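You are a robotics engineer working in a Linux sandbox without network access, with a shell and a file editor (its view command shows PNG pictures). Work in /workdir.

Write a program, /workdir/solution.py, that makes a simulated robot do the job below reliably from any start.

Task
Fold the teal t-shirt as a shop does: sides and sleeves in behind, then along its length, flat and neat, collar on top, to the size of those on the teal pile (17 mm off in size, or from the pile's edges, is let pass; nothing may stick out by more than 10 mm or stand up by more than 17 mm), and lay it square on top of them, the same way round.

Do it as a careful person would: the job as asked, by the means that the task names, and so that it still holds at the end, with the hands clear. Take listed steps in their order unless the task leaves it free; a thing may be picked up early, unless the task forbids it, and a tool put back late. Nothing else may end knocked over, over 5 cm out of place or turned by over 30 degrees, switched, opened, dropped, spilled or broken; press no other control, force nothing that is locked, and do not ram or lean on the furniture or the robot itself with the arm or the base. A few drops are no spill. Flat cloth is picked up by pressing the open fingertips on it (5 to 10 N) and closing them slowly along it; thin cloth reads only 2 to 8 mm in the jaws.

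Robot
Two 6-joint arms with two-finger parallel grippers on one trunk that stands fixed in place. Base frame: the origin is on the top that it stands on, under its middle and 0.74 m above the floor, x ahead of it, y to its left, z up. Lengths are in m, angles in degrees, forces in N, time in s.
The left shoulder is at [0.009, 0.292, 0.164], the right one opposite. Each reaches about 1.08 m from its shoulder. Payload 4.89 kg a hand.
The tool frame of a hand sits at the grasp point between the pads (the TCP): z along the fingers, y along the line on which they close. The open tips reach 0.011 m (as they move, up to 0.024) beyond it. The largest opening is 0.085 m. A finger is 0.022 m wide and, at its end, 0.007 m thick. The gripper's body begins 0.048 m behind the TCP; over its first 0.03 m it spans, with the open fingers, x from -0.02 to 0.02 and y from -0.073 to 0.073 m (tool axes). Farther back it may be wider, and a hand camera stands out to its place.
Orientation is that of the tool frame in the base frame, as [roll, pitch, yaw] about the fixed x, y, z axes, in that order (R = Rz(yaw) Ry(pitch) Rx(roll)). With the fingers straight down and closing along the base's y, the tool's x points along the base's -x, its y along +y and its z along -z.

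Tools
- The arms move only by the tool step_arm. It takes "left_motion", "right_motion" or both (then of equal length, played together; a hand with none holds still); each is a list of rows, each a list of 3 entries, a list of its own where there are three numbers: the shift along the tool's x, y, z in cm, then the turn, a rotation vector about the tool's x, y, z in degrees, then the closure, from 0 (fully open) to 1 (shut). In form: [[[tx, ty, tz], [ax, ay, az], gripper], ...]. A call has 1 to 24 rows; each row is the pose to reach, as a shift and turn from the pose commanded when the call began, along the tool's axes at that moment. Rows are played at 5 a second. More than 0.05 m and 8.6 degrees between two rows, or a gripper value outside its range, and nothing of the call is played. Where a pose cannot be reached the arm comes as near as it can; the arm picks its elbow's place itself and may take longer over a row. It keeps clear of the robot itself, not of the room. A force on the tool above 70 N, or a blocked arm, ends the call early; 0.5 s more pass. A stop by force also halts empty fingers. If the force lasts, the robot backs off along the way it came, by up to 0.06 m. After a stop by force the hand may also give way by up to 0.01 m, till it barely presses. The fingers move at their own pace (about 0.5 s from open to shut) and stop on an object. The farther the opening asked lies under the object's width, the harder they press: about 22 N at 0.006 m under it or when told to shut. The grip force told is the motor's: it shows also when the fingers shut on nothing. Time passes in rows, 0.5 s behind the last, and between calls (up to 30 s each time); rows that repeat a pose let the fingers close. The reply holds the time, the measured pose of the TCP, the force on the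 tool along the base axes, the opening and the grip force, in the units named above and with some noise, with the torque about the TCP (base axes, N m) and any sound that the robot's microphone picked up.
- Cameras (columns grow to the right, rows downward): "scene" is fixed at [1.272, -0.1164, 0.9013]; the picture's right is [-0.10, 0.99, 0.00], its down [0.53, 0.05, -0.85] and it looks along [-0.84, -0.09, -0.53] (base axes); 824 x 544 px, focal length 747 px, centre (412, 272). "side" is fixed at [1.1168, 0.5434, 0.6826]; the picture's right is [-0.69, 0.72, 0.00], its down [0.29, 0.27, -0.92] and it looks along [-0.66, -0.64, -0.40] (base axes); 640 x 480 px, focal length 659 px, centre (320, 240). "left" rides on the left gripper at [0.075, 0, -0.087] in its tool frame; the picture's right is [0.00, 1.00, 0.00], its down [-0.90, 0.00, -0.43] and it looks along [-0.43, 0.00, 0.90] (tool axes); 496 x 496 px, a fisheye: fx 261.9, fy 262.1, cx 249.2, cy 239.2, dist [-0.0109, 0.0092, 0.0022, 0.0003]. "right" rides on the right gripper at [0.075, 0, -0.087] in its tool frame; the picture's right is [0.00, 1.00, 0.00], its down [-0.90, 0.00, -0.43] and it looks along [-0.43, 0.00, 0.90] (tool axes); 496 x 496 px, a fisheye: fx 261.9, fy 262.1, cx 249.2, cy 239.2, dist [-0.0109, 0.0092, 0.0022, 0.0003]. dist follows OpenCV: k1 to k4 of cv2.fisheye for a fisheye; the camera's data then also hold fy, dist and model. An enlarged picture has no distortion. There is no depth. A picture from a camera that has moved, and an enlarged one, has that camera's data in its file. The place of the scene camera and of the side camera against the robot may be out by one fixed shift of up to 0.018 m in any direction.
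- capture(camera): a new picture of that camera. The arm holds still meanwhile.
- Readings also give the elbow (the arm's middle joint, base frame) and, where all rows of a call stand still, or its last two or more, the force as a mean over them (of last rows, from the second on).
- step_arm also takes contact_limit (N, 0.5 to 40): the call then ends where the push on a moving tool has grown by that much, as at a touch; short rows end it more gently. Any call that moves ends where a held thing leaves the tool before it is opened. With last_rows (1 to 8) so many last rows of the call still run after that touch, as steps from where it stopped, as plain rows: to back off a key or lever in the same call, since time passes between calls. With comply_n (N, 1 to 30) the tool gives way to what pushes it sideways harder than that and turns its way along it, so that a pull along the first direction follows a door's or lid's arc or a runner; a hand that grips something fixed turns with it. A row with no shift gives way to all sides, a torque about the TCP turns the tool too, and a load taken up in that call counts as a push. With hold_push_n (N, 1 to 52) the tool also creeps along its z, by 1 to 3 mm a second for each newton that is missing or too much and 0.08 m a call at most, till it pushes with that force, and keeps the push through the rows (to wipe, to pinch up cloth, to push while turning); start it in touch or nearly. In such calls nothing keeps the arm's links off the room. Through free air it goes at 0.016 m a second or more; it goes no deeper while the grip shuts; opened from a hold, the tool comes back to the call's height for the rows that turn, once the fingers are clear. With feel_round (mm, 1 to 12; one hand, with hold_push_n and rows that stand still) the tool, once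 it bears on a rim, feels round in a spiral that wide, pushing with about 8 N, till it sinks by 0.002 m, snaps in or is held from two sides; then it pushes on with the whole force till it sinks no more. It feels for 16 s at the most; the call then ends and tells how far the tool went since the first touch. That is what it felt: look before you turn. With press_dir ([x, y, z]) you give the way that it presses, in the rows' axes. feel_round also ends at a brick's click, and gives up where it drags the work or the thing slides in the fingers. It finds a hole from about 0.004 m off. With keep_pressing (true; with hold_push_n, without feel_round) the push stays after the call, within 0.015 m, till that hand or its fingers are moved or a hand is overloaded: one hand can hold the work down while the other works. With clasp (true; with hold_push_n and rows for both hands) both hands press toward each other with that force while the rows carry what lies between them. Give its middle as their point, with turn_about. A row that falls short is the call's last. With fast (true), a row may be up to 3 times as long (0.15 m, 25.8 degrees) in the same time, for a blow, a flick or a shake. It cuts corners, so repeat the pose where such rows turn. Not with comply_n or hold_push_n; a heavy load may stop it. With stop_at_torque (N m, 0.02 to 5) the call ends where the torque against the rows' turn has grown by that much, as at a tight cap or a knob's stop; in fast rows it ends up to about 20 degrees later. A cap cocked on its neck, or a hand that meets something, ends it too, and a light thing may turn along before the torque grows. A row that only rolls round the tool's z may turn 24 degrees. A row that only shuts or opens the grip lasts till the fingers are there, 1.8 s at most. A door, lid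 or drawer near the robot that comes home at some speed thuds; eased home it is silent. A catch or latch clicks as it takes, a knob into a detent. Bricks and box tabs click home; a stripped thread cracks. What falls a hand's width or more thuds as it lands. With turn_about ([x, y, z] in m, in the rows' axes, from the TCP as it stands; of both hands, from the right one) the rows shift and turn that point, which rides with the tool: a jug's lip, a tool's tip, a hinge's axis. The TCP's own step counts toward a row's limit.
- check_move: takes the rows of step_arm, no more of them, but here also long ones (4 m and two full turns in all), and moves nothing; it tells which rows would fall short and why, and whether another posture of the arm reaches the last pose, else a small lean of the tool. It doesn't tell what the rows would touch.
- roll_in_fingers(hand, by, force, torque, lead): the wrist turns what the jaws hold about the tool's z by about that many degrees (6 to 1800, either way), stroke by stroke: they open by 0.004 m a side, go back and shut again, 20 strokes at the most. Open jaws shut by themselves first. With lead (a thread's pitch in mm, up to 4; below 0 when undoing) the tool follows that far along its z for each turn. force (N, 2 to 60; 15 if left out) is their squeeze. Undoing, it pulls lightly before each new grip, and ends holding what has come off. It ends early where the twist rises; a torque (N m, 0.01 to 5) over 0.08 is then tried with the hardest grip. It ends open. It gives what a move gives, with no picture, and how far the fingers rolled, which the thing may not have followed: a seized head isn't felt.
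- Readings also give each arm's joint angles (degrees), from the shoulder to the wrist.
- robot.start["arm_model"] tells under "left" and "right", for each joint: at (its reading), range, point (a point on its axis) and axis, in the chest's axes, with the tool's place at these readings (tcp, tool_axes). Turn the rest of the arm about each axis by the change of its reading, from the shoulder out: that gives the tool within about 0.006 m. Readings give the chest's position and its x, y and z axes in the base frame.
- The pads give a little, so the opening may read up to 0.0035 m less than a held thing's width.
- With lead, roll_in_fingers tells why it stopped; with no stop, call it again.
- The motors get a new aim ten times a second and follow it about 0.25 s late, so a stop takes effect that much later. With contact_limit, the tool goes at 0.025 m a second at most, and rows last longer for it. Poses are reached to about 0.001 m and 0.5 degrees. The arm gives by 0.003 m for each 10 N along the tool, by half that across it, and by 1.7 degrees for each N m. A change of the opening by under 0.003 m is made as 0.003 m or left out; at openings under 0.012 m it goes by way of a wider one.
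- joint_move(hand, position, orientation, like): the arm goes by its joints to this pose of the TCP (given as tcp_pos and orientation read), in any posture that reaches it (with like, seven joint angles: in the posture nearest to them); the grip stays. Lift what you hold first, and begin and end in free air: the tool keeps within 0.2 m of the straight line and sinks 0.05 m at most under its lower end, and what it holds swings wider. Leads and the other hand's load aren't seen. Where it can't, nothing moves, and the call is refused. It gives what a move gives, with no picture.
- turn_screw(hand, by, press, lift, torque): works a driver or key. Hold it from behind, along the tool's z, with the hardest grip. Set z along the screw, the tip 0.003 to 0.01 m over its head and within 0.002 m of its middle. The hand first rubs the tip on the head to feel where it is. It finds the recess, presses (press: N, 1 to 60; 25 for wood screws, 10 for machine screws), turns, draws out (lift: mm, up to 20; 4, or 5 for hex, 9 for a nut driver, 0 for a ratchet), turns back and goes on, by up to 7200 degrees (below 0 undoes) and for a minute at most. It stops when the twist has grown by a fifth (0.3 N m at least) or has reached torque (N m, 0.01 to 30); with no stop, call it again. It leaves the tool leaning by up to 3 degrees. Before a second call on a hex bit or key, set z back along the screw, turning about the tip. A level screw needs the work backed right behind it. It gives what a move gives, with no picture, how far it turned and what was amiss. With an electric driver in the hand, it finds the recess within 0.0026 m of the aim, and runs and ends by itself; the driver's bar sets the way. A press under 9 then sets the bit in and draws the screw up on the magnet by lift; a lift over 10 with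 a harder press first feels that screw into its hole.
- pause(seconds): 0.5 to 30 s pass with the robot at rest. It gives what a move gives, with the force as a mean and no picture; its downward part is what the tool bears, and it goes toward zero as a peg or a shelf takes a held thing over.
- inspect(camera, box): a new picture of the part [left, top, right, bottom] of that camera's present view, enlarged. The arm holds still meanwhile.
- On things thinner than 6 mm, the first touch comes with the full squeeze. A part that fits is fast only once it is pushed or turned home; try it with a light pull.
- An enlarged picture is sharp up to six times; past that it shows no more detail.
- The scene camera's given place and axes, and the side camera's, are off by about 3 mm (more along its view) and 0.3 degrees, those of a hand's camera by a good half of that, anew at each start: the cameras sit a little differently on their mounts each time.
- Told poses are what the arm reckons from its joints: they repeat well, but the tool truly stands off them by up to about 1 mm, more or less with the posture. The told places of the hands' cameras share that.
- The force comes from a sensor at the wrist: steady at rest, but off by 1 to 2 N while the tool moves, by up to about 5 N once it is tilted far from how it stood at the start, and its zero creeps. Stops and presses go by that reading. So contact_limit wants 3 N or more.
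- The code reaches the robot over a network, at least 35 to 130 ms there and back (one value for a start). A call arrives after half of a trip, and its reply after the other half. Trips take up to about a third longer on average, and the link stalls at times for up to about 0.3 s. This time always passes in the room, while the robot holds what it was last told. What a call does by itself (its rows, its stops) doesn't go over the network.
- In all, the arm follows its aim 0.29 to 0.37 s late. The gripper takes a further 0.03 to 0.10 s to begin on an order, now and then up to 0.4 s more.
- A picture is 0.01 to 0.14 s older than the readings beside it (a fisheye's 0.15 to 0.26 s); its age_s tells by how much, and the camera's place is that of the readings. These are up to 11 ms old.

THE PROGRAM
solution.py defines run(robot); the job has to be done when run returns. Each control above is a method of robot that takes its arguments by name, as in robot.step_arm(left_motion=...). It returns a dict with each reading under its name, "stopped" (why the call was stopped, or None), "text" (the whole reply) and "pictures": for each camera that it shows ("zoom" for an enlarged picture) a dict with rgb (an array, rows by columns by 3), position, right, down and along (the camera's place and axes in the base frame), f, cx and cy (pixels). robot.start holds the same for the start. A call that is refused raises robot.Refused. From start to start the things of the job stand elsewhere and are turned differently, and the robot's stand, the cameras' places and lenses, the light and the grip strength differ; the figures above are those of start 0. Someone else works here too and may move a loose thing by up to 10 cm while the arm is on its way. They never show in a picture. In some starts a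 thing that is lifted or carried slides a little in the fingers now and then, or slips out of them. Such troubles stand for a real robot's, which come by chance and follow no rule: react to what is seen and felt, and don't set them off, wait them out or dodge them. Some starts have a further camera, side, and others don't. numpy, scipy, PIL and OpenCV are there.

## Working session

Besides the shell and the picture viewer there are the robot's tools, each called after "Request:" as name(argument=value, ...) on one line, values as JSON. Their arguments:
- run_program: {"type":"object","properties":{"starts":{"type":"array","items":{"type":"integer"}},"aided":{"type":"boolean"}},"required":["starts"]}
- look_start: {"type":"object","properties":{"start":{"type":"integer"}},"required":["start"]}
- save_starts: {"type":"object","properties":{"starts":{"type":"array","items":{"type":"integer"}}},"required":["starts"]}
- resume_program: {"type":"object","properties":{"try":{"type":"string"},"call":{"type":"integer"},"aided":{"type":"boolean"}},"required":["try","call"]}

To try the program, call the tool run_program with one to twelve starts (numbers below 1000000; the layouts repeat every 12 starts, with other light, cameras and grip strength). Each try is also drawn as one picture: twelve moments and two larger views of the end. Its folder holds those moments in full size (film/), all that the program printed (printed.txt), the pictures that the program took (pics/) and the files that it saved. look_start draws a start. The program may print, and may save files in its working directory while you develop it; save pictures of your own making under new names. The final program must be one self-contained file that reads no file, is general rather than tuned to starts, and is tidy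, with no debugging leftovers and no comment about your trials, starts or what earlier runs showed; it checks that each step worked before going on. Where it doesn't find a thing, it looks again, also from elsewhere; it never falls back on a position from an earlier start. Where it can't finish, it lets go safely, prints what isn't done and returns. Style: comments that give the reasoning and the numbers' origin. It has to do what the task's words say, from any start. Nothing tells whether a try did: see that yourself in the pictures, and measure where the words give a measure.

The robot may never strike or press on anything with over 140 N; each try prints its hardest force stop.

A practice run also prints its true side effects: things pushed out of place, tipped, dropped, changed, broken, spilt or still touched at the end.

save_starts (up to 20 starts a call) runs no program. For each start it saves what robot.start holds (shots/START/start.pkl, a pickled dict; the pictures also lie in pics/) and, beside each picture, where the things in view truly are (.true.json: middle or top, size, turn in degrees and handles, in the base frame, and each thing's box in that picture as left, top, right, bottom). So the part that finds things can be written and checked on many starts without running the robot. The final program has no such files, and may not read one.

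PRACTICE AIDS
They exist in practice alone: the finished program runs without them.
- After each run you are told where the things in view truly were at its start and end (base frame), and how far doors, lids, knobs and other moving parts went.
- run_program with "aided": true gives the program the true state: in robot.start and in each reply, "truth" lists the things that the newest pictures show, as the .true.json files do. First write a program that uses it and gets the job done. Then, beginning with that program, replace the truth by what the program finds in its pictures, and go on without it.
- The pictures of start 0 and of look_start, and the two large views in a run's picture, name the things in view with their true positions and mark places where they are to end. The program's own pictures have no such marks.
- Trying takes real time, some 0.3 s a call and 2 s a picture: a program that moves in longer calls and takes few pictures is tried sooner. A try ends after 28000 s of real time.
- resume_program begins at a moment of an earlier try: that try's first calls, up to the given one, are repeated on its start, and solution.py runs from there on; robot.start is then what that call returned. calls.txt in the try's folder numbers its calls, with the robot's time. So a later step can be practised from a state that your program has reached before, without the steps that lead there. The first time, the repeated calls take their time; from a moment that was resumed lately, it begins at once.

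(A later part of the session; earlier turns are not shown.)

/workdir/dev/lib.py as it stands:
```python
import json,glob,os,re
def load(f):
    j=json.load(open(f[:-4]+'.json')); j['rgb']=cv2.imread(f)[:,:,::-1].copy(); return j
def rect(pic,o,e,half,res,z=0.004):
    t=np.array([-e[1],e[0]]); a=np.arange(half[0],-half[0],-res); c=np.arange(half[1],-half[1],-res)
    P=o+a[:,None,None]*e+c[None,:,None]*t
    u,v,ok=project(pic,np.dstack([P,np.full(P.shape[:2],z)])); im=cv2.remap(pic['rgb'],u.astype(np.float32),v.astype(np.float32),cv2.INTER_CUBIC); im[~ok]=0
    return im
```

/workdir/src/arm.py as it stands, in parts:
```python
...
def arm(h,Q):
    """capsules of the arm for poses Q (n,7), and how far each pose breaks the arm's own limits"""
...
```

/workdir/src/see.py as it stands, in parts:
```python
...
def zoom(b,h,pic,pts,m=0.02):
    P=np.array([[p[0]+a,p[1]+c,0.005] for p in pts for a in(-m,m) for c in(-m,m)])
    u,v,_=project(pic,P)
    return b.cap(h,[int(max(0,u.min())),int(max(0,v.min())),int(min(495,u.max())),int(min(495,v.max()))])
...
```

View /workdir/tmp/a.png

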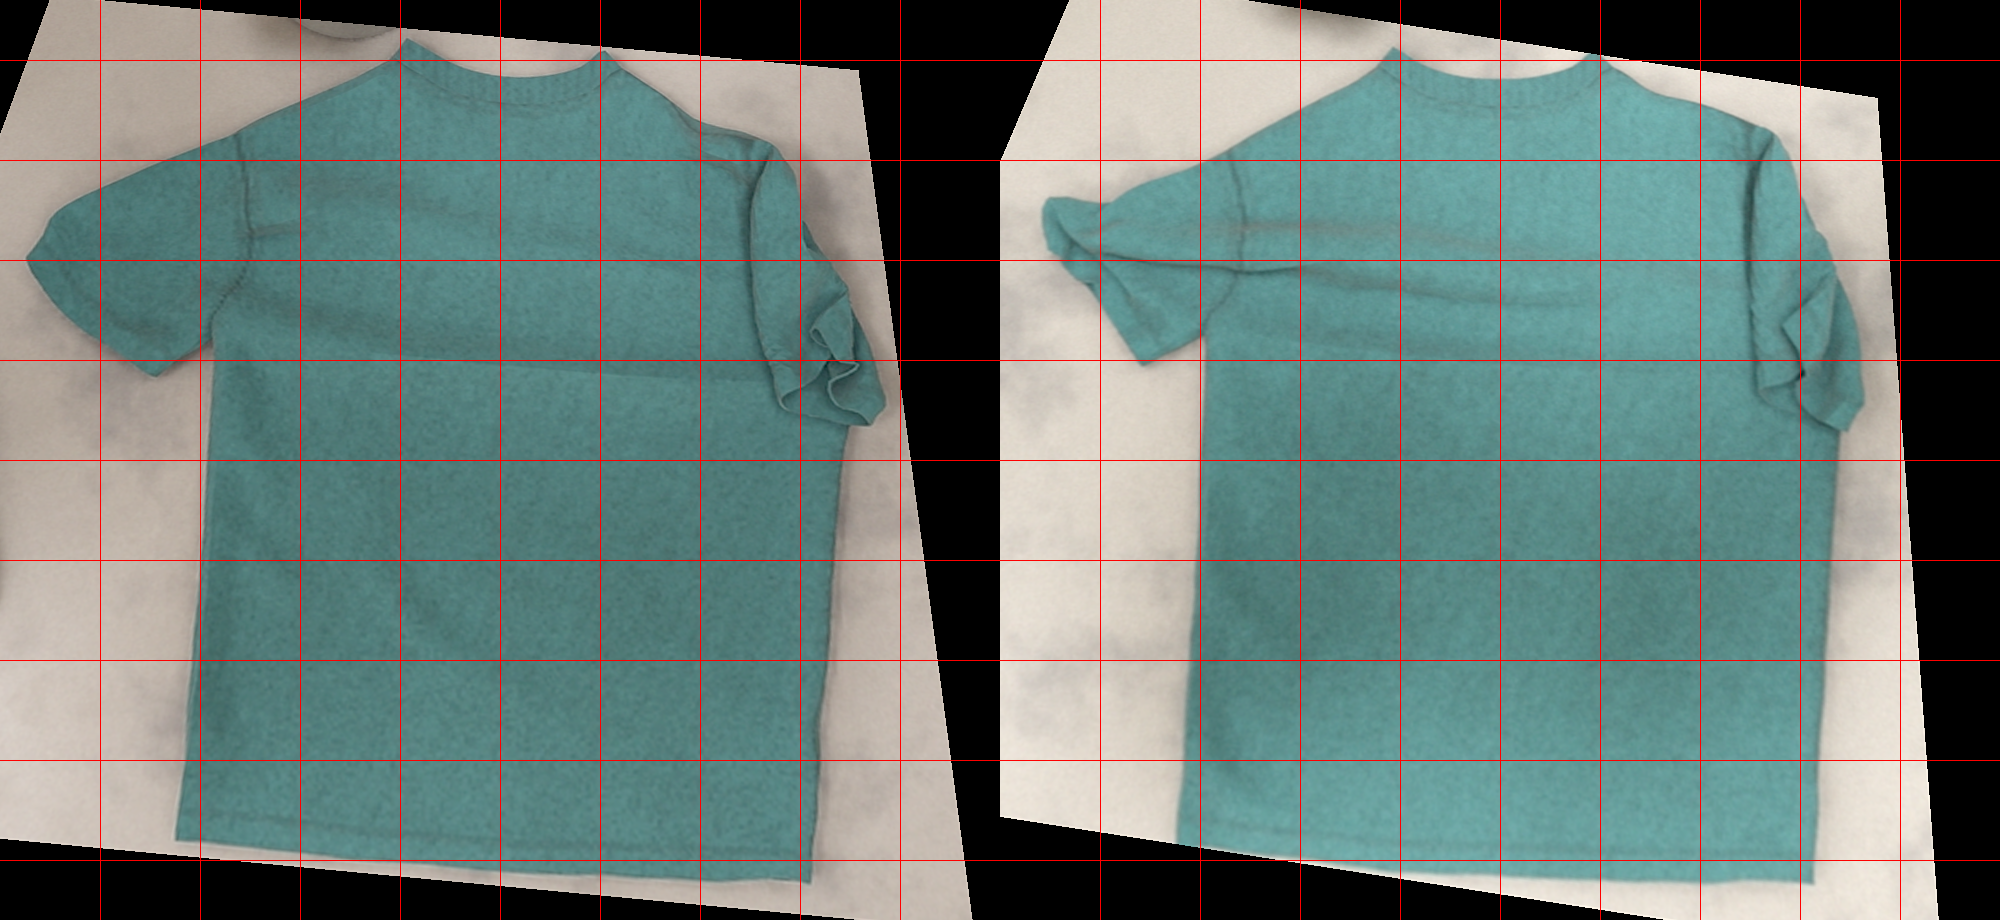

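```bash
cd /workdir; cat > tmp/t.py <<'E'
exec(open('/workdir/src/arm.py').read()); exec(open('/workdir/src/see.py').read()); exec(open('/workdir/dev/lib.py').read())
out=[]
for f,o,a in((sorted(glob.glob('runs/009_start3/pics/*zoom.png'))[1],[0.36,0.12],215),(sorted(glob.glob('runs/009_start5/pics/*zoom.png'))[3],[0.38,0.17],205)):
    e=np.array([np.cos(np.radians(a)),np.sin(np.radians(a))]); im=rect(load(f),np.array(o),e,(0.23,0.25),0.0005)
    im=(255*(im/255.)**0.7).astype(np.uint8)
    for k in range(-4,5):
        cv2.line(im,(500+100*k,0),(500+100*k,920),(255,0,0),1); cv2.line(im,(0,460+100*k),(1000,460+100*k),(255,0,0),1)
    out.append(im)
cv2.imwrite('tmp/a.png',np.hstack(out)[:,:,::-1])
E
python3 tmp/t.py
```

```text
(no output)
```

View /workdir/tmp/a.png

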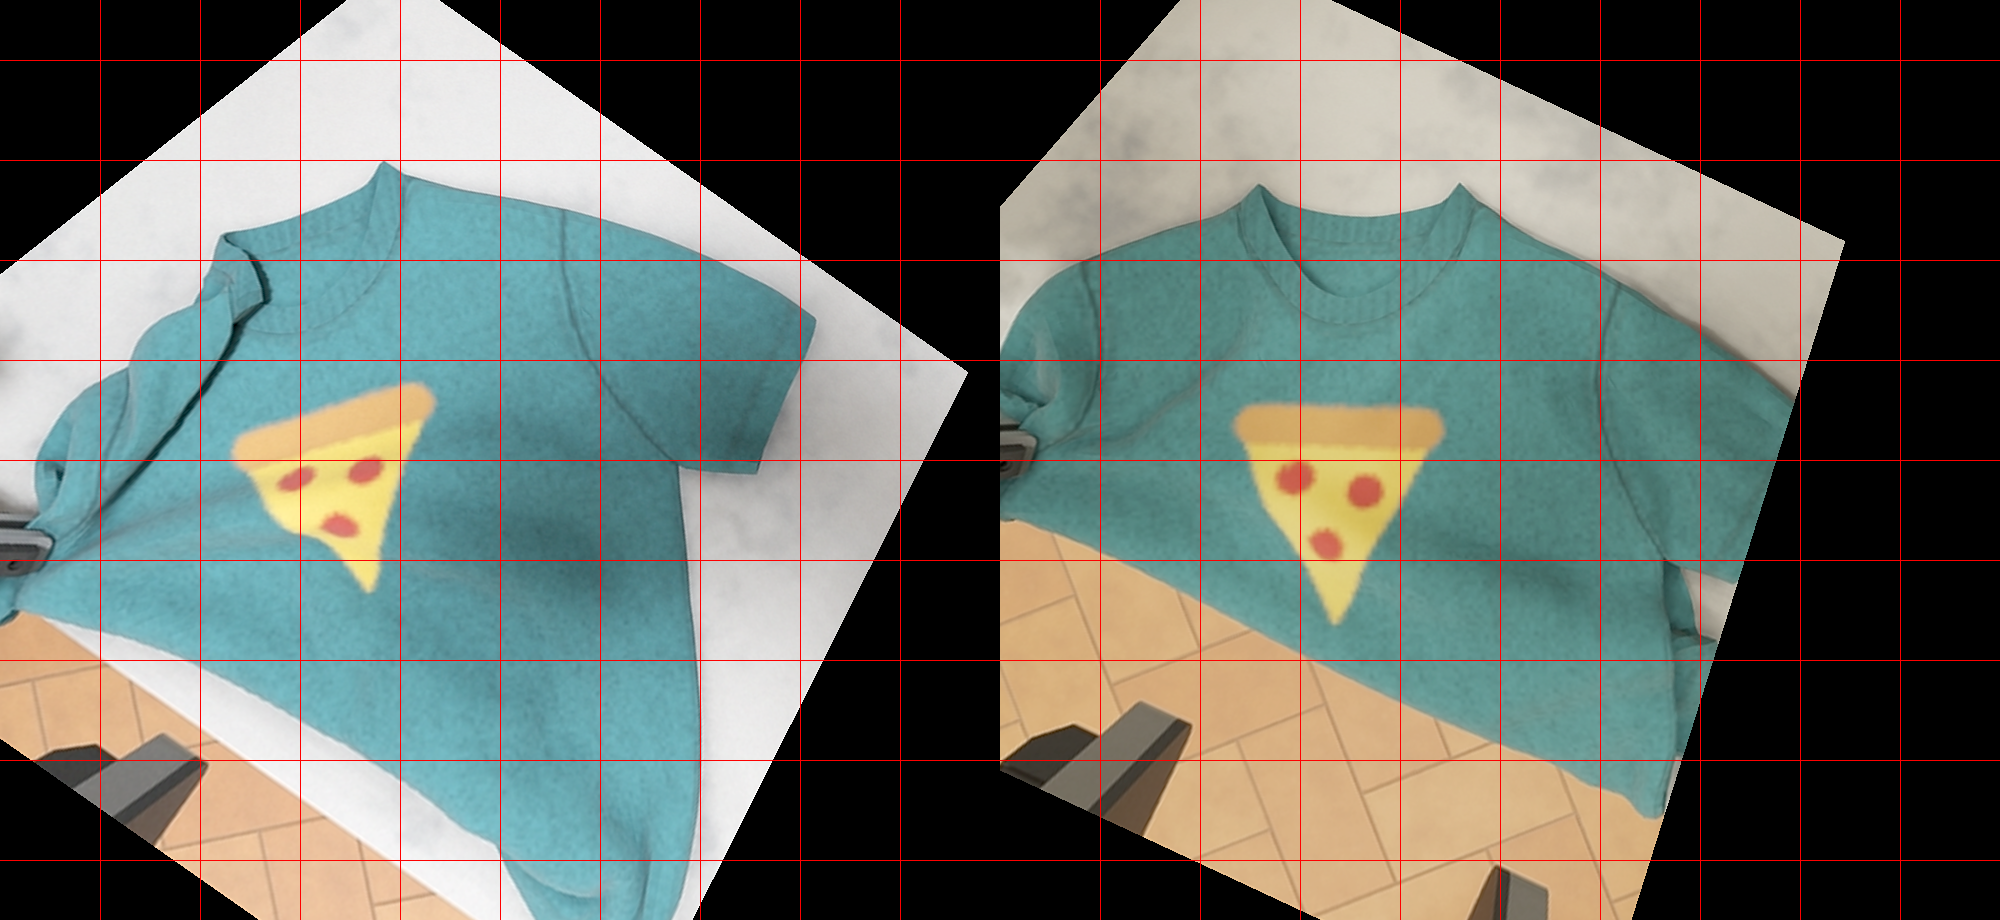

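```bash
cd /workdir; ls; ls src dev runs | head -100; wc -l src/*.py dev/*.py; cat src/arm.py
```

```text
dev
pics
runs
shots
solution.py
src
start0
tmp
dev:
base.py
cam.py
e1.py
e2.py
e3.py
e4.py
e5.py
e6.py
fake.py
fitc.py
fitc2.py
keys.py
kin.py
lib.py
mont.py
t1.py
vis.py
vs.py

runs:
002_start0
003_start0
004_start0
004_start1
004_start2
004_start8
005_start0
005_start1
005_start11
005_start12
005_start13
005_start2
005_start3
005_start8
006_start0
006_start1
006_start11
006_start12
006_start2
006_start8
008_start0
008_start1
008_start11
008_start12
008_start13
008_start14
008_start2
008_start3
008_start4
008_start5
008_start7
008_start8
009_start0
009_start1
009_start10
009_start11
009_start2
009_start3
009_start4
009_start5
009_start6
009_start7
009_start8
009_start9

src:
arm.py
see.py
  161 src/arm.py
   64 src/see.py
  149 dev/base.py
   25 dev/cam.py
   17 dev/e1.py
   19 dev/e2.py
   45 dev/e3.py
   43 dev/e4.py
   86 dev/e5.py
   90 dev/e6.py
   22 dev/fake.py
   64 dev/fitc.py
   22 dev/fitc2.py
    4 dev/keys.py
   25 dev/kin.py
    8 dev/lib.py
   11 dev/mont.py
   15 dev/t1.py
   35 dev/vis.py
   12 dev/vs.py
  917 total
import numpy as np, cv2, time, pickle
from scipy.spatial.transform import Rotation as Rot
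def log(*a):
    def f(x):
        if isinstance(x,(np.ndarray,float,np.floating)): return str(np.round(x,3).tolist())
        if isinstance(x,(list,tuple)): return '('+' '.join(map(f,x))+')'
        return str(x)
    with open('log.txt','a') as o: o.write(' '.join(map(f,a))+'\n')
HANDS=('left','right'); SIDE={'left':1,'right':-1}; OTHER={'left':'right','right':'left'}
TIP=0.024; UP=np.array([0,0,1.])
def unit(v): v=np.asarray(v,float); return v/np.maximum(np.linalg.norm(v,axis=-1,keepdims=True),1e-9)
def norm(v): return np.linalg.norm(v,axis=-1)
def pose(p,yaw=0,lean=(0,0),w=0.0): return np.array([p[0],p[1],p[2],yaw,lean[0],lean[1],w],float)
def axes(Q):
    c,s=np.cos(np.radians(Q[...,3])),np.sin(np.radians(Q[...,3])); o=0*c
    R=np.stack([np.stack([-c,-s,o],-1),np.stack([-s,c,o],-1),np.stack([o,o,o-1],-1)],-2)
    v=np.radians(np.stack([Q[...,5],-Q[...,4],o],-1))
    return Rot.from_rotvec(v.reshape(-1,3)).as_matrix().reshape(R.shape)@R
def tcp(q): R=axes(q); return q[:3]-TIP*R[:,2],R
def short(w): return 0.057-np.sqrt(0.057**2-(max(w,0.01)/2-0.005)**2)
RADII=np.array([.105,.09,.08,.09,.055,.05,.052,.048,.028,.015,.025,.025])
def gap(a,b):
    u=a[...,1,:]-a[...,0,:]; v=b[...,1,:]-b[...,0,:]; w=a[...,0,:]-b[...,0,:]
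    dot=lambda p,q:np.einsum('...k,...k->...',p,q)
    A,B,C,D,E=dot(u,u)+1e-9,dot(u,v),dot(v,v)+1e-9,dot(u,w),dot(v,w)
    s=np.clip((B*E-C*D)/(A*C-B*B+1e-12),0,1); t=np.clip((B*s+E)/C,0,1); s=np.clip((B*t-D)/A,0,1)
    return norm(w+s[...,None]*u-t[...,None]*v)
OWN=np.array([(i,j) for i in range(3) for j in range(5,12) if (i,j)!=(0,5) and (i,j)!=(1,5) and (i,j)!=(2,5)]+[(4,j) for j in(10,11)]).T
MAST=np.array([[0.0,0,0],[-0.06,0,1.0]])
def arm(h,Q):
    """capsules of the arm for poses Q (n,7), and how far each pose breaks the arm's own limits"""
    R=axes(Q); M=np.array([1,SIDE[h],1.]); x,y,z=(R[...,k]*M for k in range(3)); T=Q[:,:3]*M
    B=np.array([0.06,0.42,0.164])+0*T; C=T-0.266*z; r=norm((C-B)[:,:2])
    phi=np.arctan2((C-B)[:,1],(C-B)[:,0])+np.arcsin(np.minimum(1,0.1335/r))
    u=np.stack([np.cos(phi),np.sin(phi),0*r],-1); n=np.cross(UP,u)
    a=np.cross(z,n); sa=norm(a); a=unit(a); W=C-0.1*a
    du,dz=((W-B)*u).sum(-1),(W-B)[:,2]; d=np.hypot(du,dz)
    q3=np.arccos(np.clip((d*d-0.425**2-0.392**2)/(2*0.425*0.392),-1,1)); q2=np.arctan2(du,dz)-np.arctan2(0.392*np.sin(q3),0.425+0.392*np.cos(q3))
    E=B+0.425*(u*np.sin(q2)[:,None]+UP*np.cos(q2)[:,None]); half=(0.04+0.1*Q[:,6:7])*y; jaw=Q[:,6:7]/2*y
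    S=np.stack([np.stack(k,1) for k in[(B-0.16*UP,B+0.01*UP),(B,B-0.16*n),(B-0.138*n,E-0.138*n),(E-0.02*n,E-0.15*n),(E-0.007*n,W+0.127*n),(W+0.13*n,W),(W-0.01*a,C),(C-0.02*z,C+0.13*z),
        (T-0.09*z-half,T-0.09*z+half),(T-0.03*z-jaw,T-0.03*z+jaw),(T-0.115*z+0.075*x,T-0.13*z+0.03*x),(T-0.14*z-0.05*x,T-0.14*z)]],1)*M
    over=np.c_[RADII[OWN[0]]+RADII[OWN[1]]-gap(S[:,OWN[0]],S[:,OWN[1]]),
        0.145-gap(S[:,0],S[:,5]),
        RADII[2:]+0.02-gap(S[:,2:],MAST),
        -0.15-S[:,2:5,:,0].min(-1), S[:,4:,:,0].max(-1)+RADII[4:]-0.69,
        (RADII+0.004-S[:,:,:,2].min(-1))[:,[5,6,7,8,10,11]],
        0.18-r,d-0.79,0.16-d,(0.4-sa)*0.2,(np.abs(SIDE[h]*Q[:,3]-np.degrees(phi))-155)*0.002,(norm(Q[:,4:6])-62)*0.003]
    return S,(np.maximum(over,0)**2).sum(1)
def between(L,R):
    return (np.maximum(RADII[:,None]+RADII-gap(L[:,:,None],R[:,None]),0)**2).sum((1,2))
def strain(Q):
    (L,a),(R,b)=arm('left',Q['left']),arm('right',Q['right'])
    return np.sqrt(a+b+between(L,R))
def relax(Q,free,hold):
    """lean the hands in `free` as little as will keep the rows Q clear; hold (n,) is 0 where a row is fixed"""
    n=len(hold); var=[(h,k) for h in free for k in(4,5)]; i=np.arange(n)
    K=np.maximum(0,1-np.abs(i[:,None]-i)/5.0)
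    for it in range(25):
        V=strain(Q); bad=np.where((V>0.001)&(hold>0))[0]
        if not len(bad): break
        P={h:np.tile(Q[h][bad],(len(var),1,1)) for h in HANDS}
        for j,(h,k) in enumerate(var): P[h][j,:,k]+=0.5
        G=(strain({h:P[h].reshape(-1,7) for h in HANDS}).reshape(len(var),-1)-V[bad]).T/0.5
        step=-unit(G)*np.minimum(6,(V[bad]+0.002)/np.maximum(norm(G),1e-5))[:,None]
        Wt=K[:,bad]*(V[bad]/V[bad].max()); D=(Wt@step)/np.maximum(Wt.sum(1),1e-9)[:,None]*K[:,bad].max(1)[:,None]*hold[:,None]
        for j,(h,k) in enumerate(var): Q[h][:,k]+=D[:,j]
    return strain(Q)[hold>0].max(initial=0)
class Blocked(Exception): pass
class Bot:
    def __init__(s,robot):
        s.r=robot; s.last=robot.start; s.cmd={}; s.q={}; s.seen=robot.start.get('truth')
        for h in HANDS: s.sync(h,min(0.085,s.last[h+'_gripper_width']) if s.last[h+'_gripper_width']>0.02 else 0)
    def sync(s,h,w=None):
        p=np.array(s.last[h+'_tcp_pos'],float); R=Rot.from_euler('xyz',s.last[h+'_orientation'],degrees=True).as_matrix()
        s.cmd[h]=(p,R); z=R[:,2]; lean=unit(z[:2])*np.degrees(np.arccos(np.clip(-z[2],-1,1)))
        x=cv2.Rodrigues(np.radians([-lean[1],lean[0],0.]))[0]@R[:,0]; yaw=np.degrees(np.arctan2(-x[1],-x[0]))
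        J=s.last[h+'_joint angles']; ref=SIDE[h]*(J[6]-J[0]); yaw=(yaw-ref+180)%360-180+ref
        s.q[h]=pose(p+TIP*z,yaw,lean,s.q[h][6] if w is None else w)
    def pos(s,h): return s.q[h][:3].copy()
    def force(s,h): return np.array(s.last[h+'_contact_force'],float)
    def width(s,h): return s.last[h+'_gripper_width']
    def plan(s,ways,step=0.047,pin=0):
        ways={h:np.atleast_2d(np.array(v,float)) for h,v in ways.items()}; n=max(map(len,ways.values())); free=list(ways)
        ways={h:np.vstack([s.q[h],*ways.get(h,[]),*[ways.get(h,[s.q[h]])[-1]]*(n-len(ways.get(h,[])))]) for h in HANDS}
        Q={h:[s.q[h]] for h in HANDS}; marks=[0]
        for i in range(n):
            k=int(np.ceil(max(1e-3,*(max(norm(v[i+1,:3]-v[i,:3])/np.broadcast_to(step,n)[i],norm(v[i+1,3:6]-v[i,3:6])/8.4) for v in ways.values()))))
            for h,v in ways.items(): Q[h]+=[np.r_[(v[i]+(v[i+1]-v[i])*j/k)[:6],v[i+1,6]] for j in range(1,k+1)]
            marks.append(marks[-1]+k)
        Q={h:np.array(v) for h,v in Q.items()}; i=np.arange(marks[-1]+1)
        hold=np.minimum(1,i/1.5)
        if pin: hold=np.minimum(hold,np.clip((marks[-pin]-i)/1.5,0,1))
        return Q,free,relax(Q,free,hold)
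    def move(s,step=0.047,pin=0,kw={},**ways):
        t=time.time(); Q,free,worst=s.plan(ways,step,pin)
        if worst>0.002: log('STRAIN',worst,{h:np.round(Q[h][strain(Q).argmax()],3).tolist() for h in HANDS})
        if worst>0.02: raise Blocked('no clear way')
        rows={h:[] for h in free}; prev={h:s.cmd[h] for h in free}
        for i in range(1,len(Q['left'])):
            T={h:tcp(Q[h][i]) for h in free}; rv={h:Rot.from_matrix(prev[h][1].T@T[h][1]).as_rotvec() for h in free}
            m=int(np.ceil(max(1e-3,*(max(norm(T[h][0]-prev[h][0])/0.0497,np.degrees(norm(rv[h]))/8.55) for h in free))))
            for h in free: rows[h]+=[(prev[h][0]+(T[h][0]-prev[h][0])*k/m,prev[h][1]@Rot.from_rotvec(rv[h]*k/m).as_matrix(),Q[h][i,6]) for k in range(1,m+1)]
            prev=T
        tp=time.time()-t
        for i in range(0,len(rows[free[0]]),24):
            a={}
            for h in free:
                p0,R0=s.cmd[h]; part=rows[h][i:i+24]
                a[h+'_motion']=[[(100*R0.T@(p-p0)).tolist(),Rot.from_matrix(R0.T@R).as_rotvec(degrees=True).tolist(),float(np.clip(1-w/0.085,0,1))] for p,R,w in part]
                s.cmd[h]=part[-1][:2]; s.q[h][6]=part[-1][2]
            t=time.time(); L=s.last=s.r.step_arm(**a,**kw); s.seen=L.get('truth') or s.seen
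            err=max(norm(s.cmd[h][0]-L[h+'_tcp_pos']) for h in free)
            log('  step',len(part),'plan %.2f real %.1f'%(tp,time.time()-t),'clock',L['clock'],L['stopped'],'err %.3f'%err,*[(h[0],Q[h][-1][:6],s.force(h),s.width(h)) for h in free])
            if err>0.012: log('TEXT',[l for l in L['text'].split('\n') if 'short' in l])
            if L['stopped'] or 'hold_push_n' in kw or err>0.02:
                for h in free: s.sync(h)
                return not L['stopped'] and err<=0.02
        for h in free: s.q[h]=Q[h][-1].copy()
        return True
    def at(s,h,p=None,yaw=None,lean=None,w=None,dz=0):
        q=s.q[h].copy()
        if p is not None: q[:len(p)]=p
        if yaw is not None: q[3]=yaw
        if lean is not None: q[4:6]=lean
        if w is not None: q[6]=w
        q[2]+=dz
        return q
    def cap(s,c,box=None):
        r=s.r.capture(camera=c) if box is None else s.r.inspect(camera=c,box=box)
        s.seen=r.get('truth') or s.seen
        return next(iter(r['pictures'].values()))
    def truth(s,name='teal t-shirt'):
        for x in s.seen or []:
            if x['name']==name: return x
    def tt(s,label=''):
        t=s.truth(); log('TRUTH',label,t and [t.get(k) for k in('own_corners','neck','top_z','lies_open')]); return t
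def grips(h,p,v,spread=40,w=0.04,like=None):
    """poses that pinch at p with the jaws closing within spread of v, cheapest first"""
    yaw0=np.degrees(np.arctan2(v[1],v[0]))-90
    off,turn,tilt=(g.ravel() for g in np.meshgrid(np.linspace(-spread,spread,9),[-360,-180,0,180,360],np.arange(-48,49,6.0)))
    yaw=yaw0+off+turn; Q=np.tile(pose([p[0],p[1],0],w=w),(len(yaw),1)); Q[:,3]=yaw
    Q[:,4],Q[:,5]=tilt*np.cos(np.radians(yaw)),tilt*np.sin(np.radians(yaw)); Q[:,2]=0.011*np.abs(np.sin(np.radians(tilt)))
    cost=(off/25)**2+(tilt/22)**2+((yaw-(-30*SIDE[h] if like is None else like))/130)**2
    k=np.where(np.abs(yaw)<230)[0]; k=k[arm(h,Q[k])[1]+arm(h,Q[k]+[0,0,0.06,0,0,0,0])[1]<1e-6]; k=k[np.argsort(cost[k])]
    return Q[k],cost[k]
def choose(b,spots):
    """spots: hand -> arguments of grips; the cheapest poses that clear the other arm"""
    G={h:grips(h,*spots[h]) if h in spots else (b.q[h][None],np.zeros(1)) for h in HANDS}
    G={h:(Q[:60],c[:60]) for h,(Q,c) in G.items()}; S={h:arm(h,G[h][0])[0] for h in HANDS if len(G[h][0])}
    if len(S)<2: return None
    total=G['left'][1][:,None]+G['right'][1]; order=np.argsort(total.ravel())
    for k in range(0,len(order),200):
        i,j=np.unravel_index(order[k:k+200],total.shape); ok=np.where(between(S['left'][i],S['right'][j])<1e-6)[0]
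        if len(ok): return {h:G[h][0][n[ok[0]]] for h,n in zip(HANDS,(i,j)) if h in spots}
def pinch(b,G,force=7,z0=0.002,over=0.09):
    at=lambda h,z,w: np.r_[G[h][:2],G[h][2]+z-short(w)*np.cos(np.radians(norm(G[h][4:6]))),G[h][3:6],w]
    up=lambda h: b.at(h,w=G[h][6],dz=max(0,over-b.pos(h)[2]))
    b.move(pin=3,**{h:[up(h)]+[at(h,z,G[h][6]) for z in(over,0.015,z0+0.003,z0)] for h in G})
    Z={h:z0+np.clip((b.force(h)[2]-force)/3300,-0.003,0.02) for h in G}
    b.move(pin=2,**{h:[at(h,Z[h],G[h][6]),at(h,Z[h],0)] for h in G})
    log('pinched',[(h,b.width(h)) for h in G])
```

```bash
cd /workdir; cat src/see.py; cat dev/e6.py; cat dev/lib.py dev/mont.py dev/vs.py dev/fake.py
```

```text
def project(pic, P):
    d=np.asarray(P,float)-np.asarray(pic['position'])
    x=d@np.asarray(pic['right']); y=d@np.asarray(pic['down']); z=d@np.asarray(pic['along'])
    if pic.get('model')=='fisheye':
        r=np.hypot(x,y); th=np.arctan2(r,z); k=pic['dist']; t2=th*th
        s=th*(1+t2*(k[0]+t2*(k[1]+t2*(k[2]+t2*k[3]))))/np.maximum(r,1e-9); ok=th<1.08
    else:
        s=1/np.maximum(z,1e-6); ok=z>0.01
    u=pic['cx']+pic['f']*x*s; v=pic['cy']+pic.get('fy',pic['f'])*y*s
    h,w=pic['rgb'].shape[:2]
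    return u,v,ok&(u>=0)&(u<=w-1)&(v>=0)&(v<=h-1)
RES=0.002; X0,X1,Y0,Y1=-0.05,0.8,-0.8,0.85
GX,GY=np.meshgrid(np.arange(X1,X0,-RES),np.arange(Y1,Y0,-RES),indexing='ij')
def to_xy(rc): rc=np.asarray(rc,float); return np.stack([X1-rc[...,0]*RES,Y1-rc[...,1]*RES],-1)
def to_px(xy): return (int(round((Y1-xy[1])/RES)),int(round((X1-xy[0])/RES)))
def top(pic,z=0.004):
    u,v,ok=project(pic,np.stack([GX,GY,np.full_like(GX,z)],-1))
    im=cv2.remap(pic['rgb'],u.astype(np.float32),v.astype(np.float32),cv2.INTER_LINEAR); im[~ok]=0
    return im
_N=[0]
def save(im,name,pts=(),Y=0.1):
    im=np.ascontiguousarray(im[:,:,::-1])
    for p in pts: cv2.circle(im,to_px(p),2,(0,0,255),-1)
    c=to_px((0,Y))[0]
    _N[0]+=1; cv2.imwrite('v%02d_%s.png'%(_N[0],name),im[70:400,c-210:c+210])
def zoom(b,h,pic,pts,m=0.02):
    P=np.array([[p[0]+a,p[1]+c,0.005] for p in pts for a in(-m,m) for c in(-m,m)])
    u,v,_=project(pic,P)
    return b.cap(h,[int(max(0,u.min())),int(max(0,v.min())),int(min(495,u.max())),int(min(495,v.max()))])
def cloth_mask(im,front=0.5):
    f=cv2.GaussianBlur(im.astype(np.float32),(0,0),0.7)+2
    r,g,bl=f[...,0],f[...,1],f[...,2]
    t=((g-r)/(g+r)>0.2)&(bl<1.25*g)&(g>18)
    warm=(r>2.0*bl)&(r>70)&(GX<front)
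    return cv2.morphologyEx((t|warm).astype(np.uint8),cv2.MORPH_CLOSE,np.ones((3,3)))
def outline(im,near,front=0.5):
    m=cv2.morphologyEx(cloth_mask(im,front),cv2.MORPH_OPEN,np.ones((2,2)))
    cs=[c[:,0,::-1] for c in cv2.findContours(m,cv2.RETR_EXTERNAL,cv2.CHAIN_APPROX_NONE)[0] if cv2.contourArea(c)>1500]
    C=min((to_xy(c) for c in cs),key=lambda C:np.linalg.norm(C.mean(0)-near[:2]))
    C=sum(np.roll(C,k,0)*w for k,w in((-1,.25),(0,.5),(1,.25)))
    if np.sum(C[:,0]*np.roll(C[:,1],-1)-C[:,1]*np.roll(C[:,0],-1))<0: C=C[::-1]
    s=np.r_[0,np.cumsum(np.linalg.norm(np.diff(np.vstack([C,C[:1]]),axis=0),axis=1))]
    t=np.arange(0,s[-1],0.002)
    return np.stack([np.interp(t,s,np.r_[C[:,k],C[0,k]]) for k in(0,1)],1)
def cross(a,b): return a[...,0]*b[...,1]-a[...,1]*b[...,0]
def corners(C):
    """convex corners: place, inward bisector, angle, straight lengths and directions of the two edges"""
    n=len(C); a=np.roll(C,10,0)-C; b=np.roll(C,-10,0)-C
    ang=np.degrees(np.arctan2(cross(b,a),(a*b).sum(1)))%360
    out=[]
    for i in range(n):
        if ang[i]>135 or ang[i]>ang[(i+np.arange(-8,9))%n].min(): continue
        L=[];D=[]
        for s in(1,-1):
            P=C[(i+s*np.arange(3,min(150,n//2)))%n]; best=10
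            for k in range(10,len(P),3):
                d=unit(P[k]-P[0])
                if np.abs(cross(P[:k]-P[0],d)).max()>0.003+0.025*k*0.002: break
                best=k
            L.append(np.linalg.norm(P[best]-C[i])); D.append(unit(P[min(best,35)]-P[0]))
        out.append(dict(p=C[i],inward=unit(D[0]+D[1]),angle=np.degrees(np.arctan2(cross(D[0],D[1]),D[0]@D[1]))%360,tip=ang[i],L=L,D=D))
    return out
def hem_score(k):
    return min(k['L'][0],0.16)*min(k['L'][1],0.16)/0.16**2*np.exp(-((k['angle']-90)/25)**2-(max(0,k['tip']-100)/20)**2)
def inward(C,k):
    i=norm(C-k[:2]).argmin(); return unit(unit(C[(i+14)%len(C)]-C[i])+unit(C[i-14]-C[i])+0.3*unit(C.mean(0)-C[i]))
def arc(b,h,goal,height,n=6,lean=None,z1=0.012):
    q=b.q[h]; out=[]
    for k in range(1,n+1):
        a=np.pi*k/n; t=(1-np.cos(a))/2; t=0.5*t+0.5*k/n; r=q.copy(); r[:2]+=(goal[:2]-q[:2])*t; r[2]=q[2]+(z1-q[2])*t+height*np.sin(a)
        if lean is not None: r[4:6]+=(np.array(lean)-q[4:6])*k/n
        out.append(r)
    return out
def let_go(b,away,w=0.03):
    b.move(**{h:[b.at(h,w=w),b.at(h,w=w)+np.r_[0.015*np.array(v[:2]),0.008,0,0,0,0],b.at(h,w=w)+np.r_[0.03*np.array(v[:2]),0.09,0,0,0,0]] for h,v in away.items()})
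def park(h): return pose([0.42,0.42*SIDE[h],0.28],0,w=0.04)
def run(robot):
    try: go(robot)
    except Exception:
        import traceback; log(traceback.format_exc())
def go(robot):
    S=start_no(robot); b=Bot(robot); t=b.tt('start'); c=np.array(t['centre']); k=np.array(t['own_corners'][3])
    lay=S%12; m=-1 if lay in(4,7,9) else 1; front=0.66 if m<0 else 0.5 if lay in(5,6) else 0.55
    H='left' if m>0 else 'right'; Y=0.13*m
    if k[1]*m<-0.2: H=OTHER[H]
    O=OTHER[H]; n=SIDE[H]
    def look(h,name,near=None,z=True):
        pic=b.cap(h); im=top(pic); C=outline(im,np.array([0.32,Y]) if near is None else near,front-0.01); t=b.tt(name); save(im,name,t['own_corners']+[t['neck']],Y)
        if z: zoom(b,h,pic,[C.min(0),C.max(0)],0.0)
        return C,np.array(t['own_corners']+[t['neck']])
    def view(h,name,y,x=0.38,z=0.33):
        b.move(**{h:[b.at(h,dz=0.03),pose([x,y,z],0,w=0.04)],OTHER[h]:[b.at(OTHER[h],dz=0.03),park(OTHER[h])]}); return look(h,name)
    b.move(**{O:[pose([0.45,(-0.54*m if n==m else 0.3*m),0.28],0,w=0.04)],H:[pose([0.4,k[1]*0.6+0.1*m if n==m else k[1],0.25],0,w=0.04)]})
    pinch(b,choose(b,{H:(k[:2],unit((c-k)[:2]),20)}),over=0.13)
    for it in range(2):
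        x=0.36; y0=-0.07*m if n==m else 0.3*m; run=0.53 if n==m else 0.39
        b.move(**{H:[b.at(H,dz=0.2),pose([x,y0,0.56],0)],O:[b.at(O),pose([x+0.05,y0-0.33*n,0.3],90*n,(0,35*n),0.04)]})
        b.move(**{H:[b.at(H)]*3}); b.cap(O); b.tt('hang')
        b.move(step=[0.03,0.04,0.047],**{H:[pose([x,y0+0.02*n,0.5],0),pose([x,y0+0.1*n,0.44],0),pose([x,y0+run*n,0.56-run],0,(0,-20*n))],O:[b.at(O),b.at(O),pose([0.42,y0+0.08*n,0.3],0,w=0.04)]})
        C,K=look(O,'line')
        k=C[norm(C-b.pos(H)[:2]).argmax()]; v=inward(C,k)
        pinch(b,choose(b,{O:(k+v*0.006,v,25)}))
        d=norm(b.pos('left')-b.pos('right'))+0.005; x1=min(front-0.03,0.56); x0=max(0.23,x1-0.31)
        def both(x,z,d,Y,lean=0): return {h:pose([x,Y+s*d/2,z],0,(lean,0)) for h,s in SIDE.items()}
        def way(*ps): return {h:[p[h] for p in ps] for h in HANDS}
        b.move(**way(both(0.3,0.36,d,Y),both(x0,0.37,d,Y),both(x0,0.37,d,Y),both(x0,0.37,d,Y))); b.cap('scene'); b.tt('diag hung')
        b.move(step=[0.03,0.04],**way(both(x0+0.02,0.29,d,Y,-10),both(x1,0.02,d,Y,-20)))
        b.move(**{O:[b.at(O,w=0.04),b.at(O,w=0.04,dz=0.08),pose([0.38,Y-0.04*n,0.33],0,w=0.04)],H:b.at(H,lean=(-10,-30*n))})
        C,K=look(O,'diag')
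        ks=corners(C); log('corners',[(k['p'],k['angle']) for k in ks])
        near=[k for k in ks if norm(k['p']-K[2,:2])<0.025]
        if near: break
    else: return
    k=min(near,key=lambda k:norm(k['p']-K[2,:2]))
    pinch(b,choose(b,{O:(k['p']+k['inward']*0.008,k['inward'],25)}))
    Y=0.07*m; rev=(S//12+S)%2==0 and lay!=6; d=0.38; s=-1 if rev else 1
    x0=min(front-0.03,0.55) if rev else min(0.2,max(0.15,front-0.42))
    b.move(**way(both(0.36,0.42,d,Y)))
    f0=b.force('left')-b.force('right')
    for i in range(10):
        d+=0.015; b.move(**both(0.36,0.42,d,Y)); f=b.force('left')-b.force('right')-f0
        log('stretch',d,f,b.truth()['own_corners'])
        if abs(f[1])>4.5: break
    d-=0.01 if S%3 else 0.025
    b.cap('scene'); b.cap('left'); b.cap('right'); b.tt('hung')
    if 'side' in robot.start['pictures']: b.cap('side')
    b.move(**way(*[both(x0-0.01*s,0.39,d,Y,-20)]*4))
    b.move(step=[0.025,0.035],**way(both(x0+0.015*s,0.325,d,Y,-20),both(x0+0.345*s,0.012,d,Y,-25)))
    let_go(b,{h:(0.5*rev,0.5*SIDE[h]) for h in HANDS})
    C,K=view(H,'flat',Y,z=0.4)
    if b.truth()['lies_open']<0.75: return
    o=(K[0,:2]+K[1,:2])/2; e=unit((K[2,:2]+K[3,:2])/2-o); t=np.array([-e[1],e[0]]); var=(S//2)%3; log('variant',var,'rev',rev)
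    def mirror(p,side): return p-2*((p-o)@t-side*0.09)*t
    for hem,sl in((0,3),(1,2)):
        side=np.sign((K[hem,:2]-o)@t); own='left' if side*t[1]>0 else 'right'
        P={'hem':K[hem,:2]-side*t*0.008+e*(0.012 if var!=1 else 0.05),'sleeve':K[sl,:2]-side*t*0.012-e*(0.012 if var!=1 else 0.035)}
        jobs=[{own:'sleeve'},{own:'hem'}] if var==2 else [{own:a,OTHER[own]:c} for a,c in(('hem','sleeve'),('sleeve','hem'))]
        if var!=2: jobs=sorted(jobs,key=lambda j:-P[j[own]][0])
        for job in jobs:
            G=choose(b,{h:(P[n],t,25) for h,n in job.items()}); log('job',job,G and list(G.values()))
            if G is None: continue
            pinch(b,G)
            b.move(step=0.03,**{h:arc(b,h,mirror(P[n],side),0.7*abs((P[n]-o)@t-side*0.09)) for h,n in job.items()})
            b.cap('scene')
            let_go(b,{h:-side*t for h in job})
            if var!=2: break
        C,K2=view(H,'fold',Y,z=0.4)
    L=((C-o)@e); P={h:o+e*(L[np.abs((C-o)@t-np.sign(t[1])*SIDE[h]*0.072)<0.006].max()-0.012)+t*np.sign(t[1])*SIDE[h]*0.072 for h in HANDS}
    b.move(**{h:pose([0.35,Y+0.15*SIDE[h],0.25],-60*SIDE[h],w=0.04) for h in HANDS})
    G=choose(b,{h:(P[h],e,20,0.04,-90*SIDE[h]) for h in HANDS}); log('length',G and list(G.values())); pinch(b,G)
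    b.move(step=0.035,**{h:arc(b,h,P[h]-e*((P[h]-o)@e-0.02),0.13,8,z1=0.02) for h in HANDS}); b.cap('scene')
    let_go(b,{h:-e for h in HANDS})
    C,K2=view(H,'half',Y,z=0.3); b.cap('scene')
    if 'side' in robot.start['pictures']: b.cap('side')
import json,glob,os,re
def load(f):
    j=json.load(open(f[:-4]+'.json')); j['rgb']=cv2.imread(f)[:,:,::-1].copy(); return j
def rect(pic,o,e,half,res,z=0.004):
    t=np.array([-e[1],e[0]]); a=np.arange(half[0],-half[0],-res); c=np.arange(half[1],-half[1],-res)
    P=o+a[:,None,None]*e+c[None,:,None]*t
    u,v,ok=project(pic,np.dstack([P,np.full(P.shape[:2],z)])); im=cv2.remap(pic['rgb'],u.astype(np.float32),v.astype(np.float32),cv2.INTER_CUBIC); im[~ok]=0
    return im
import sys,cv2,numpy as np,os,glob
def mont(files,out,cols=3,h=496):
    ims=[]
    for f in files:
        im=cv2.imread(f); im=cv2.resize(im,(int(im.shape[1]*h/im.shape[0]),h),interpolation=cv2.INTER_AREA)
        cv2.putText(im,os.path.basename(f)[:-4],(4,16),0,0.5,(0,0,255),1); ims.append(im)
    rows=[np.hstack(ims[i:i+cols]) for i in range(0,len(ims),cols)]
    W=max(r.shape[1] for r in rows)
    cv2.imwrite(out,np.vstack([np.pad(r,((0,0),(0,W-r.shape[1]),(0,0))) for r in rows]))
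if __name__=='__main__':
    mont(sys.argv[3:],'/workdir/tmp/a.png',int(sys.argv[1]),int(sys.argv[2]))
import cv2,numpy as np,glob,sys,re
tag=sys.argv[1]; fx=float(sys.argv[2]) if len(sys.argv)>2 else 1; pat=sys.argv[3] if len(sys.argv)>3 else 'v*.png'
rows=[]
for d in sorted(glob.glob(f'/workdir/runs/{tag}*'),key=lambda d:int(re.findall(r'\d+',d)[-1])):
    fs=sorted(glob.glob(d+'/'+pat))
    if not fs: continue
    ims=[]
    for f in fs:
        im=cv2.resize(cv2.imread(f),None,fx=fx,fy=fx,interpolation=cv2.INTER_AREA); cv2.putText(im,d.split('start')[-1]+' '+f.split('/')[-1][:-4],(3,12),0,0.45,(0,0,255),1); ims.append(im)
    rows.append(np.hstack(ims))
W=max(r.shape[1] for r in rows)
cv2.imwrite('/workdir/tmp/a.png',np.vstack([np.pad(r,((0,0),(0,W-r.shape[1]),(0,0))) for r in rows]))
"""kinematic stand-in for the robot: checks that the code runs and that rows are legal"""
import pickle,sys,numpy as np,os
from scipy.spatial.transform import Rotation as Rot
class Fake:
    class Refused(Exception): pass
    def __init__(s,n):
        s.start=pickle.load(open(f'/workdir/shots/{n}/start.pkl','rb')); s.state={k:v for k,v in s.start.items() if k!='pictures'}; s.state['stopped']=None; s.state['text']=''
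    def step_arm(s,**k):
        n=0
        for h in('left','right'):
            rows=k.get(h+'_motion')
            if not rows: continue
            n=len(rows); assert 1<=n<=24
            a=np.array([[0,0,0]]+[r[0] for r in rows]); assert np.linalg.norm(np.diff(a,axis=0),axis=1).max()<=5.0001
            R=Rot.from_euler('xyz',s.state[h+'_orientation'],degrees=True)
            s.state[h+'_tcp_pos']=(np.array(s.state[h+'_tcp_pos'])+R.apply(np.array(rows[-1][0])/100)).tolist()
            s.state[h+'_orientation']=(R*Rot.from_rotvec(rows[-1][1],degrees=True)).as_euler('xyz',degrees=True).tolist()
            s.state[h+'_contact_force']=[0,0,7.]
        s.state['clock']+=0.2*n+0.6
        return dict(s.state)
    def capture(s,camera): return dict(pictures={camera:s.start['pictures'].get(camera)})
    def inspect(s,camera,box): return s.capture(camera)
```

```bash
cd /workdir; python3 dev/vs.py 009 0.42; ls runs/009_start0 runs/009_start0/pics; cat start0/pics/000_scene.json | head -50
```

```text
runs/009_start0:
calls.txt
film
film.png
log.txt
pics
printed.txt
solution.py
v01_line.png
v02_diag.png
v03_flat.png

runs/009_start0/pics:
000_left.json
000_left.png
000_right.json
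000_right.png
000_scene.json
000_scene.png
000_side.json
000_side.png
008_right.json
008_right.png
010_right.json
010_right.png
011_zoom.json
011_zoom.png
017_scene.json
017_scene.png
021_right.json
021_right.png
022_zoom.json
022_zoom.png
029_scene.json
029_scene.png
030_left.json
030_left.png
031_right.json
031_right.png
032_side.json
032_side.png
038_left.json
038_left.png
039_zoom.json
039_zoom.png
{"position": [1.272, -0.1164, 0.9013], "right": [-0.1014, 0.9948, 0.0], "down": [0.528, 0.0538, -0.8476], "along": [-0.8432, -0.086, -0.5307], "f": 747.3, "cx": 412.0, "cy": 272.0, "age_s": 0.075}
```

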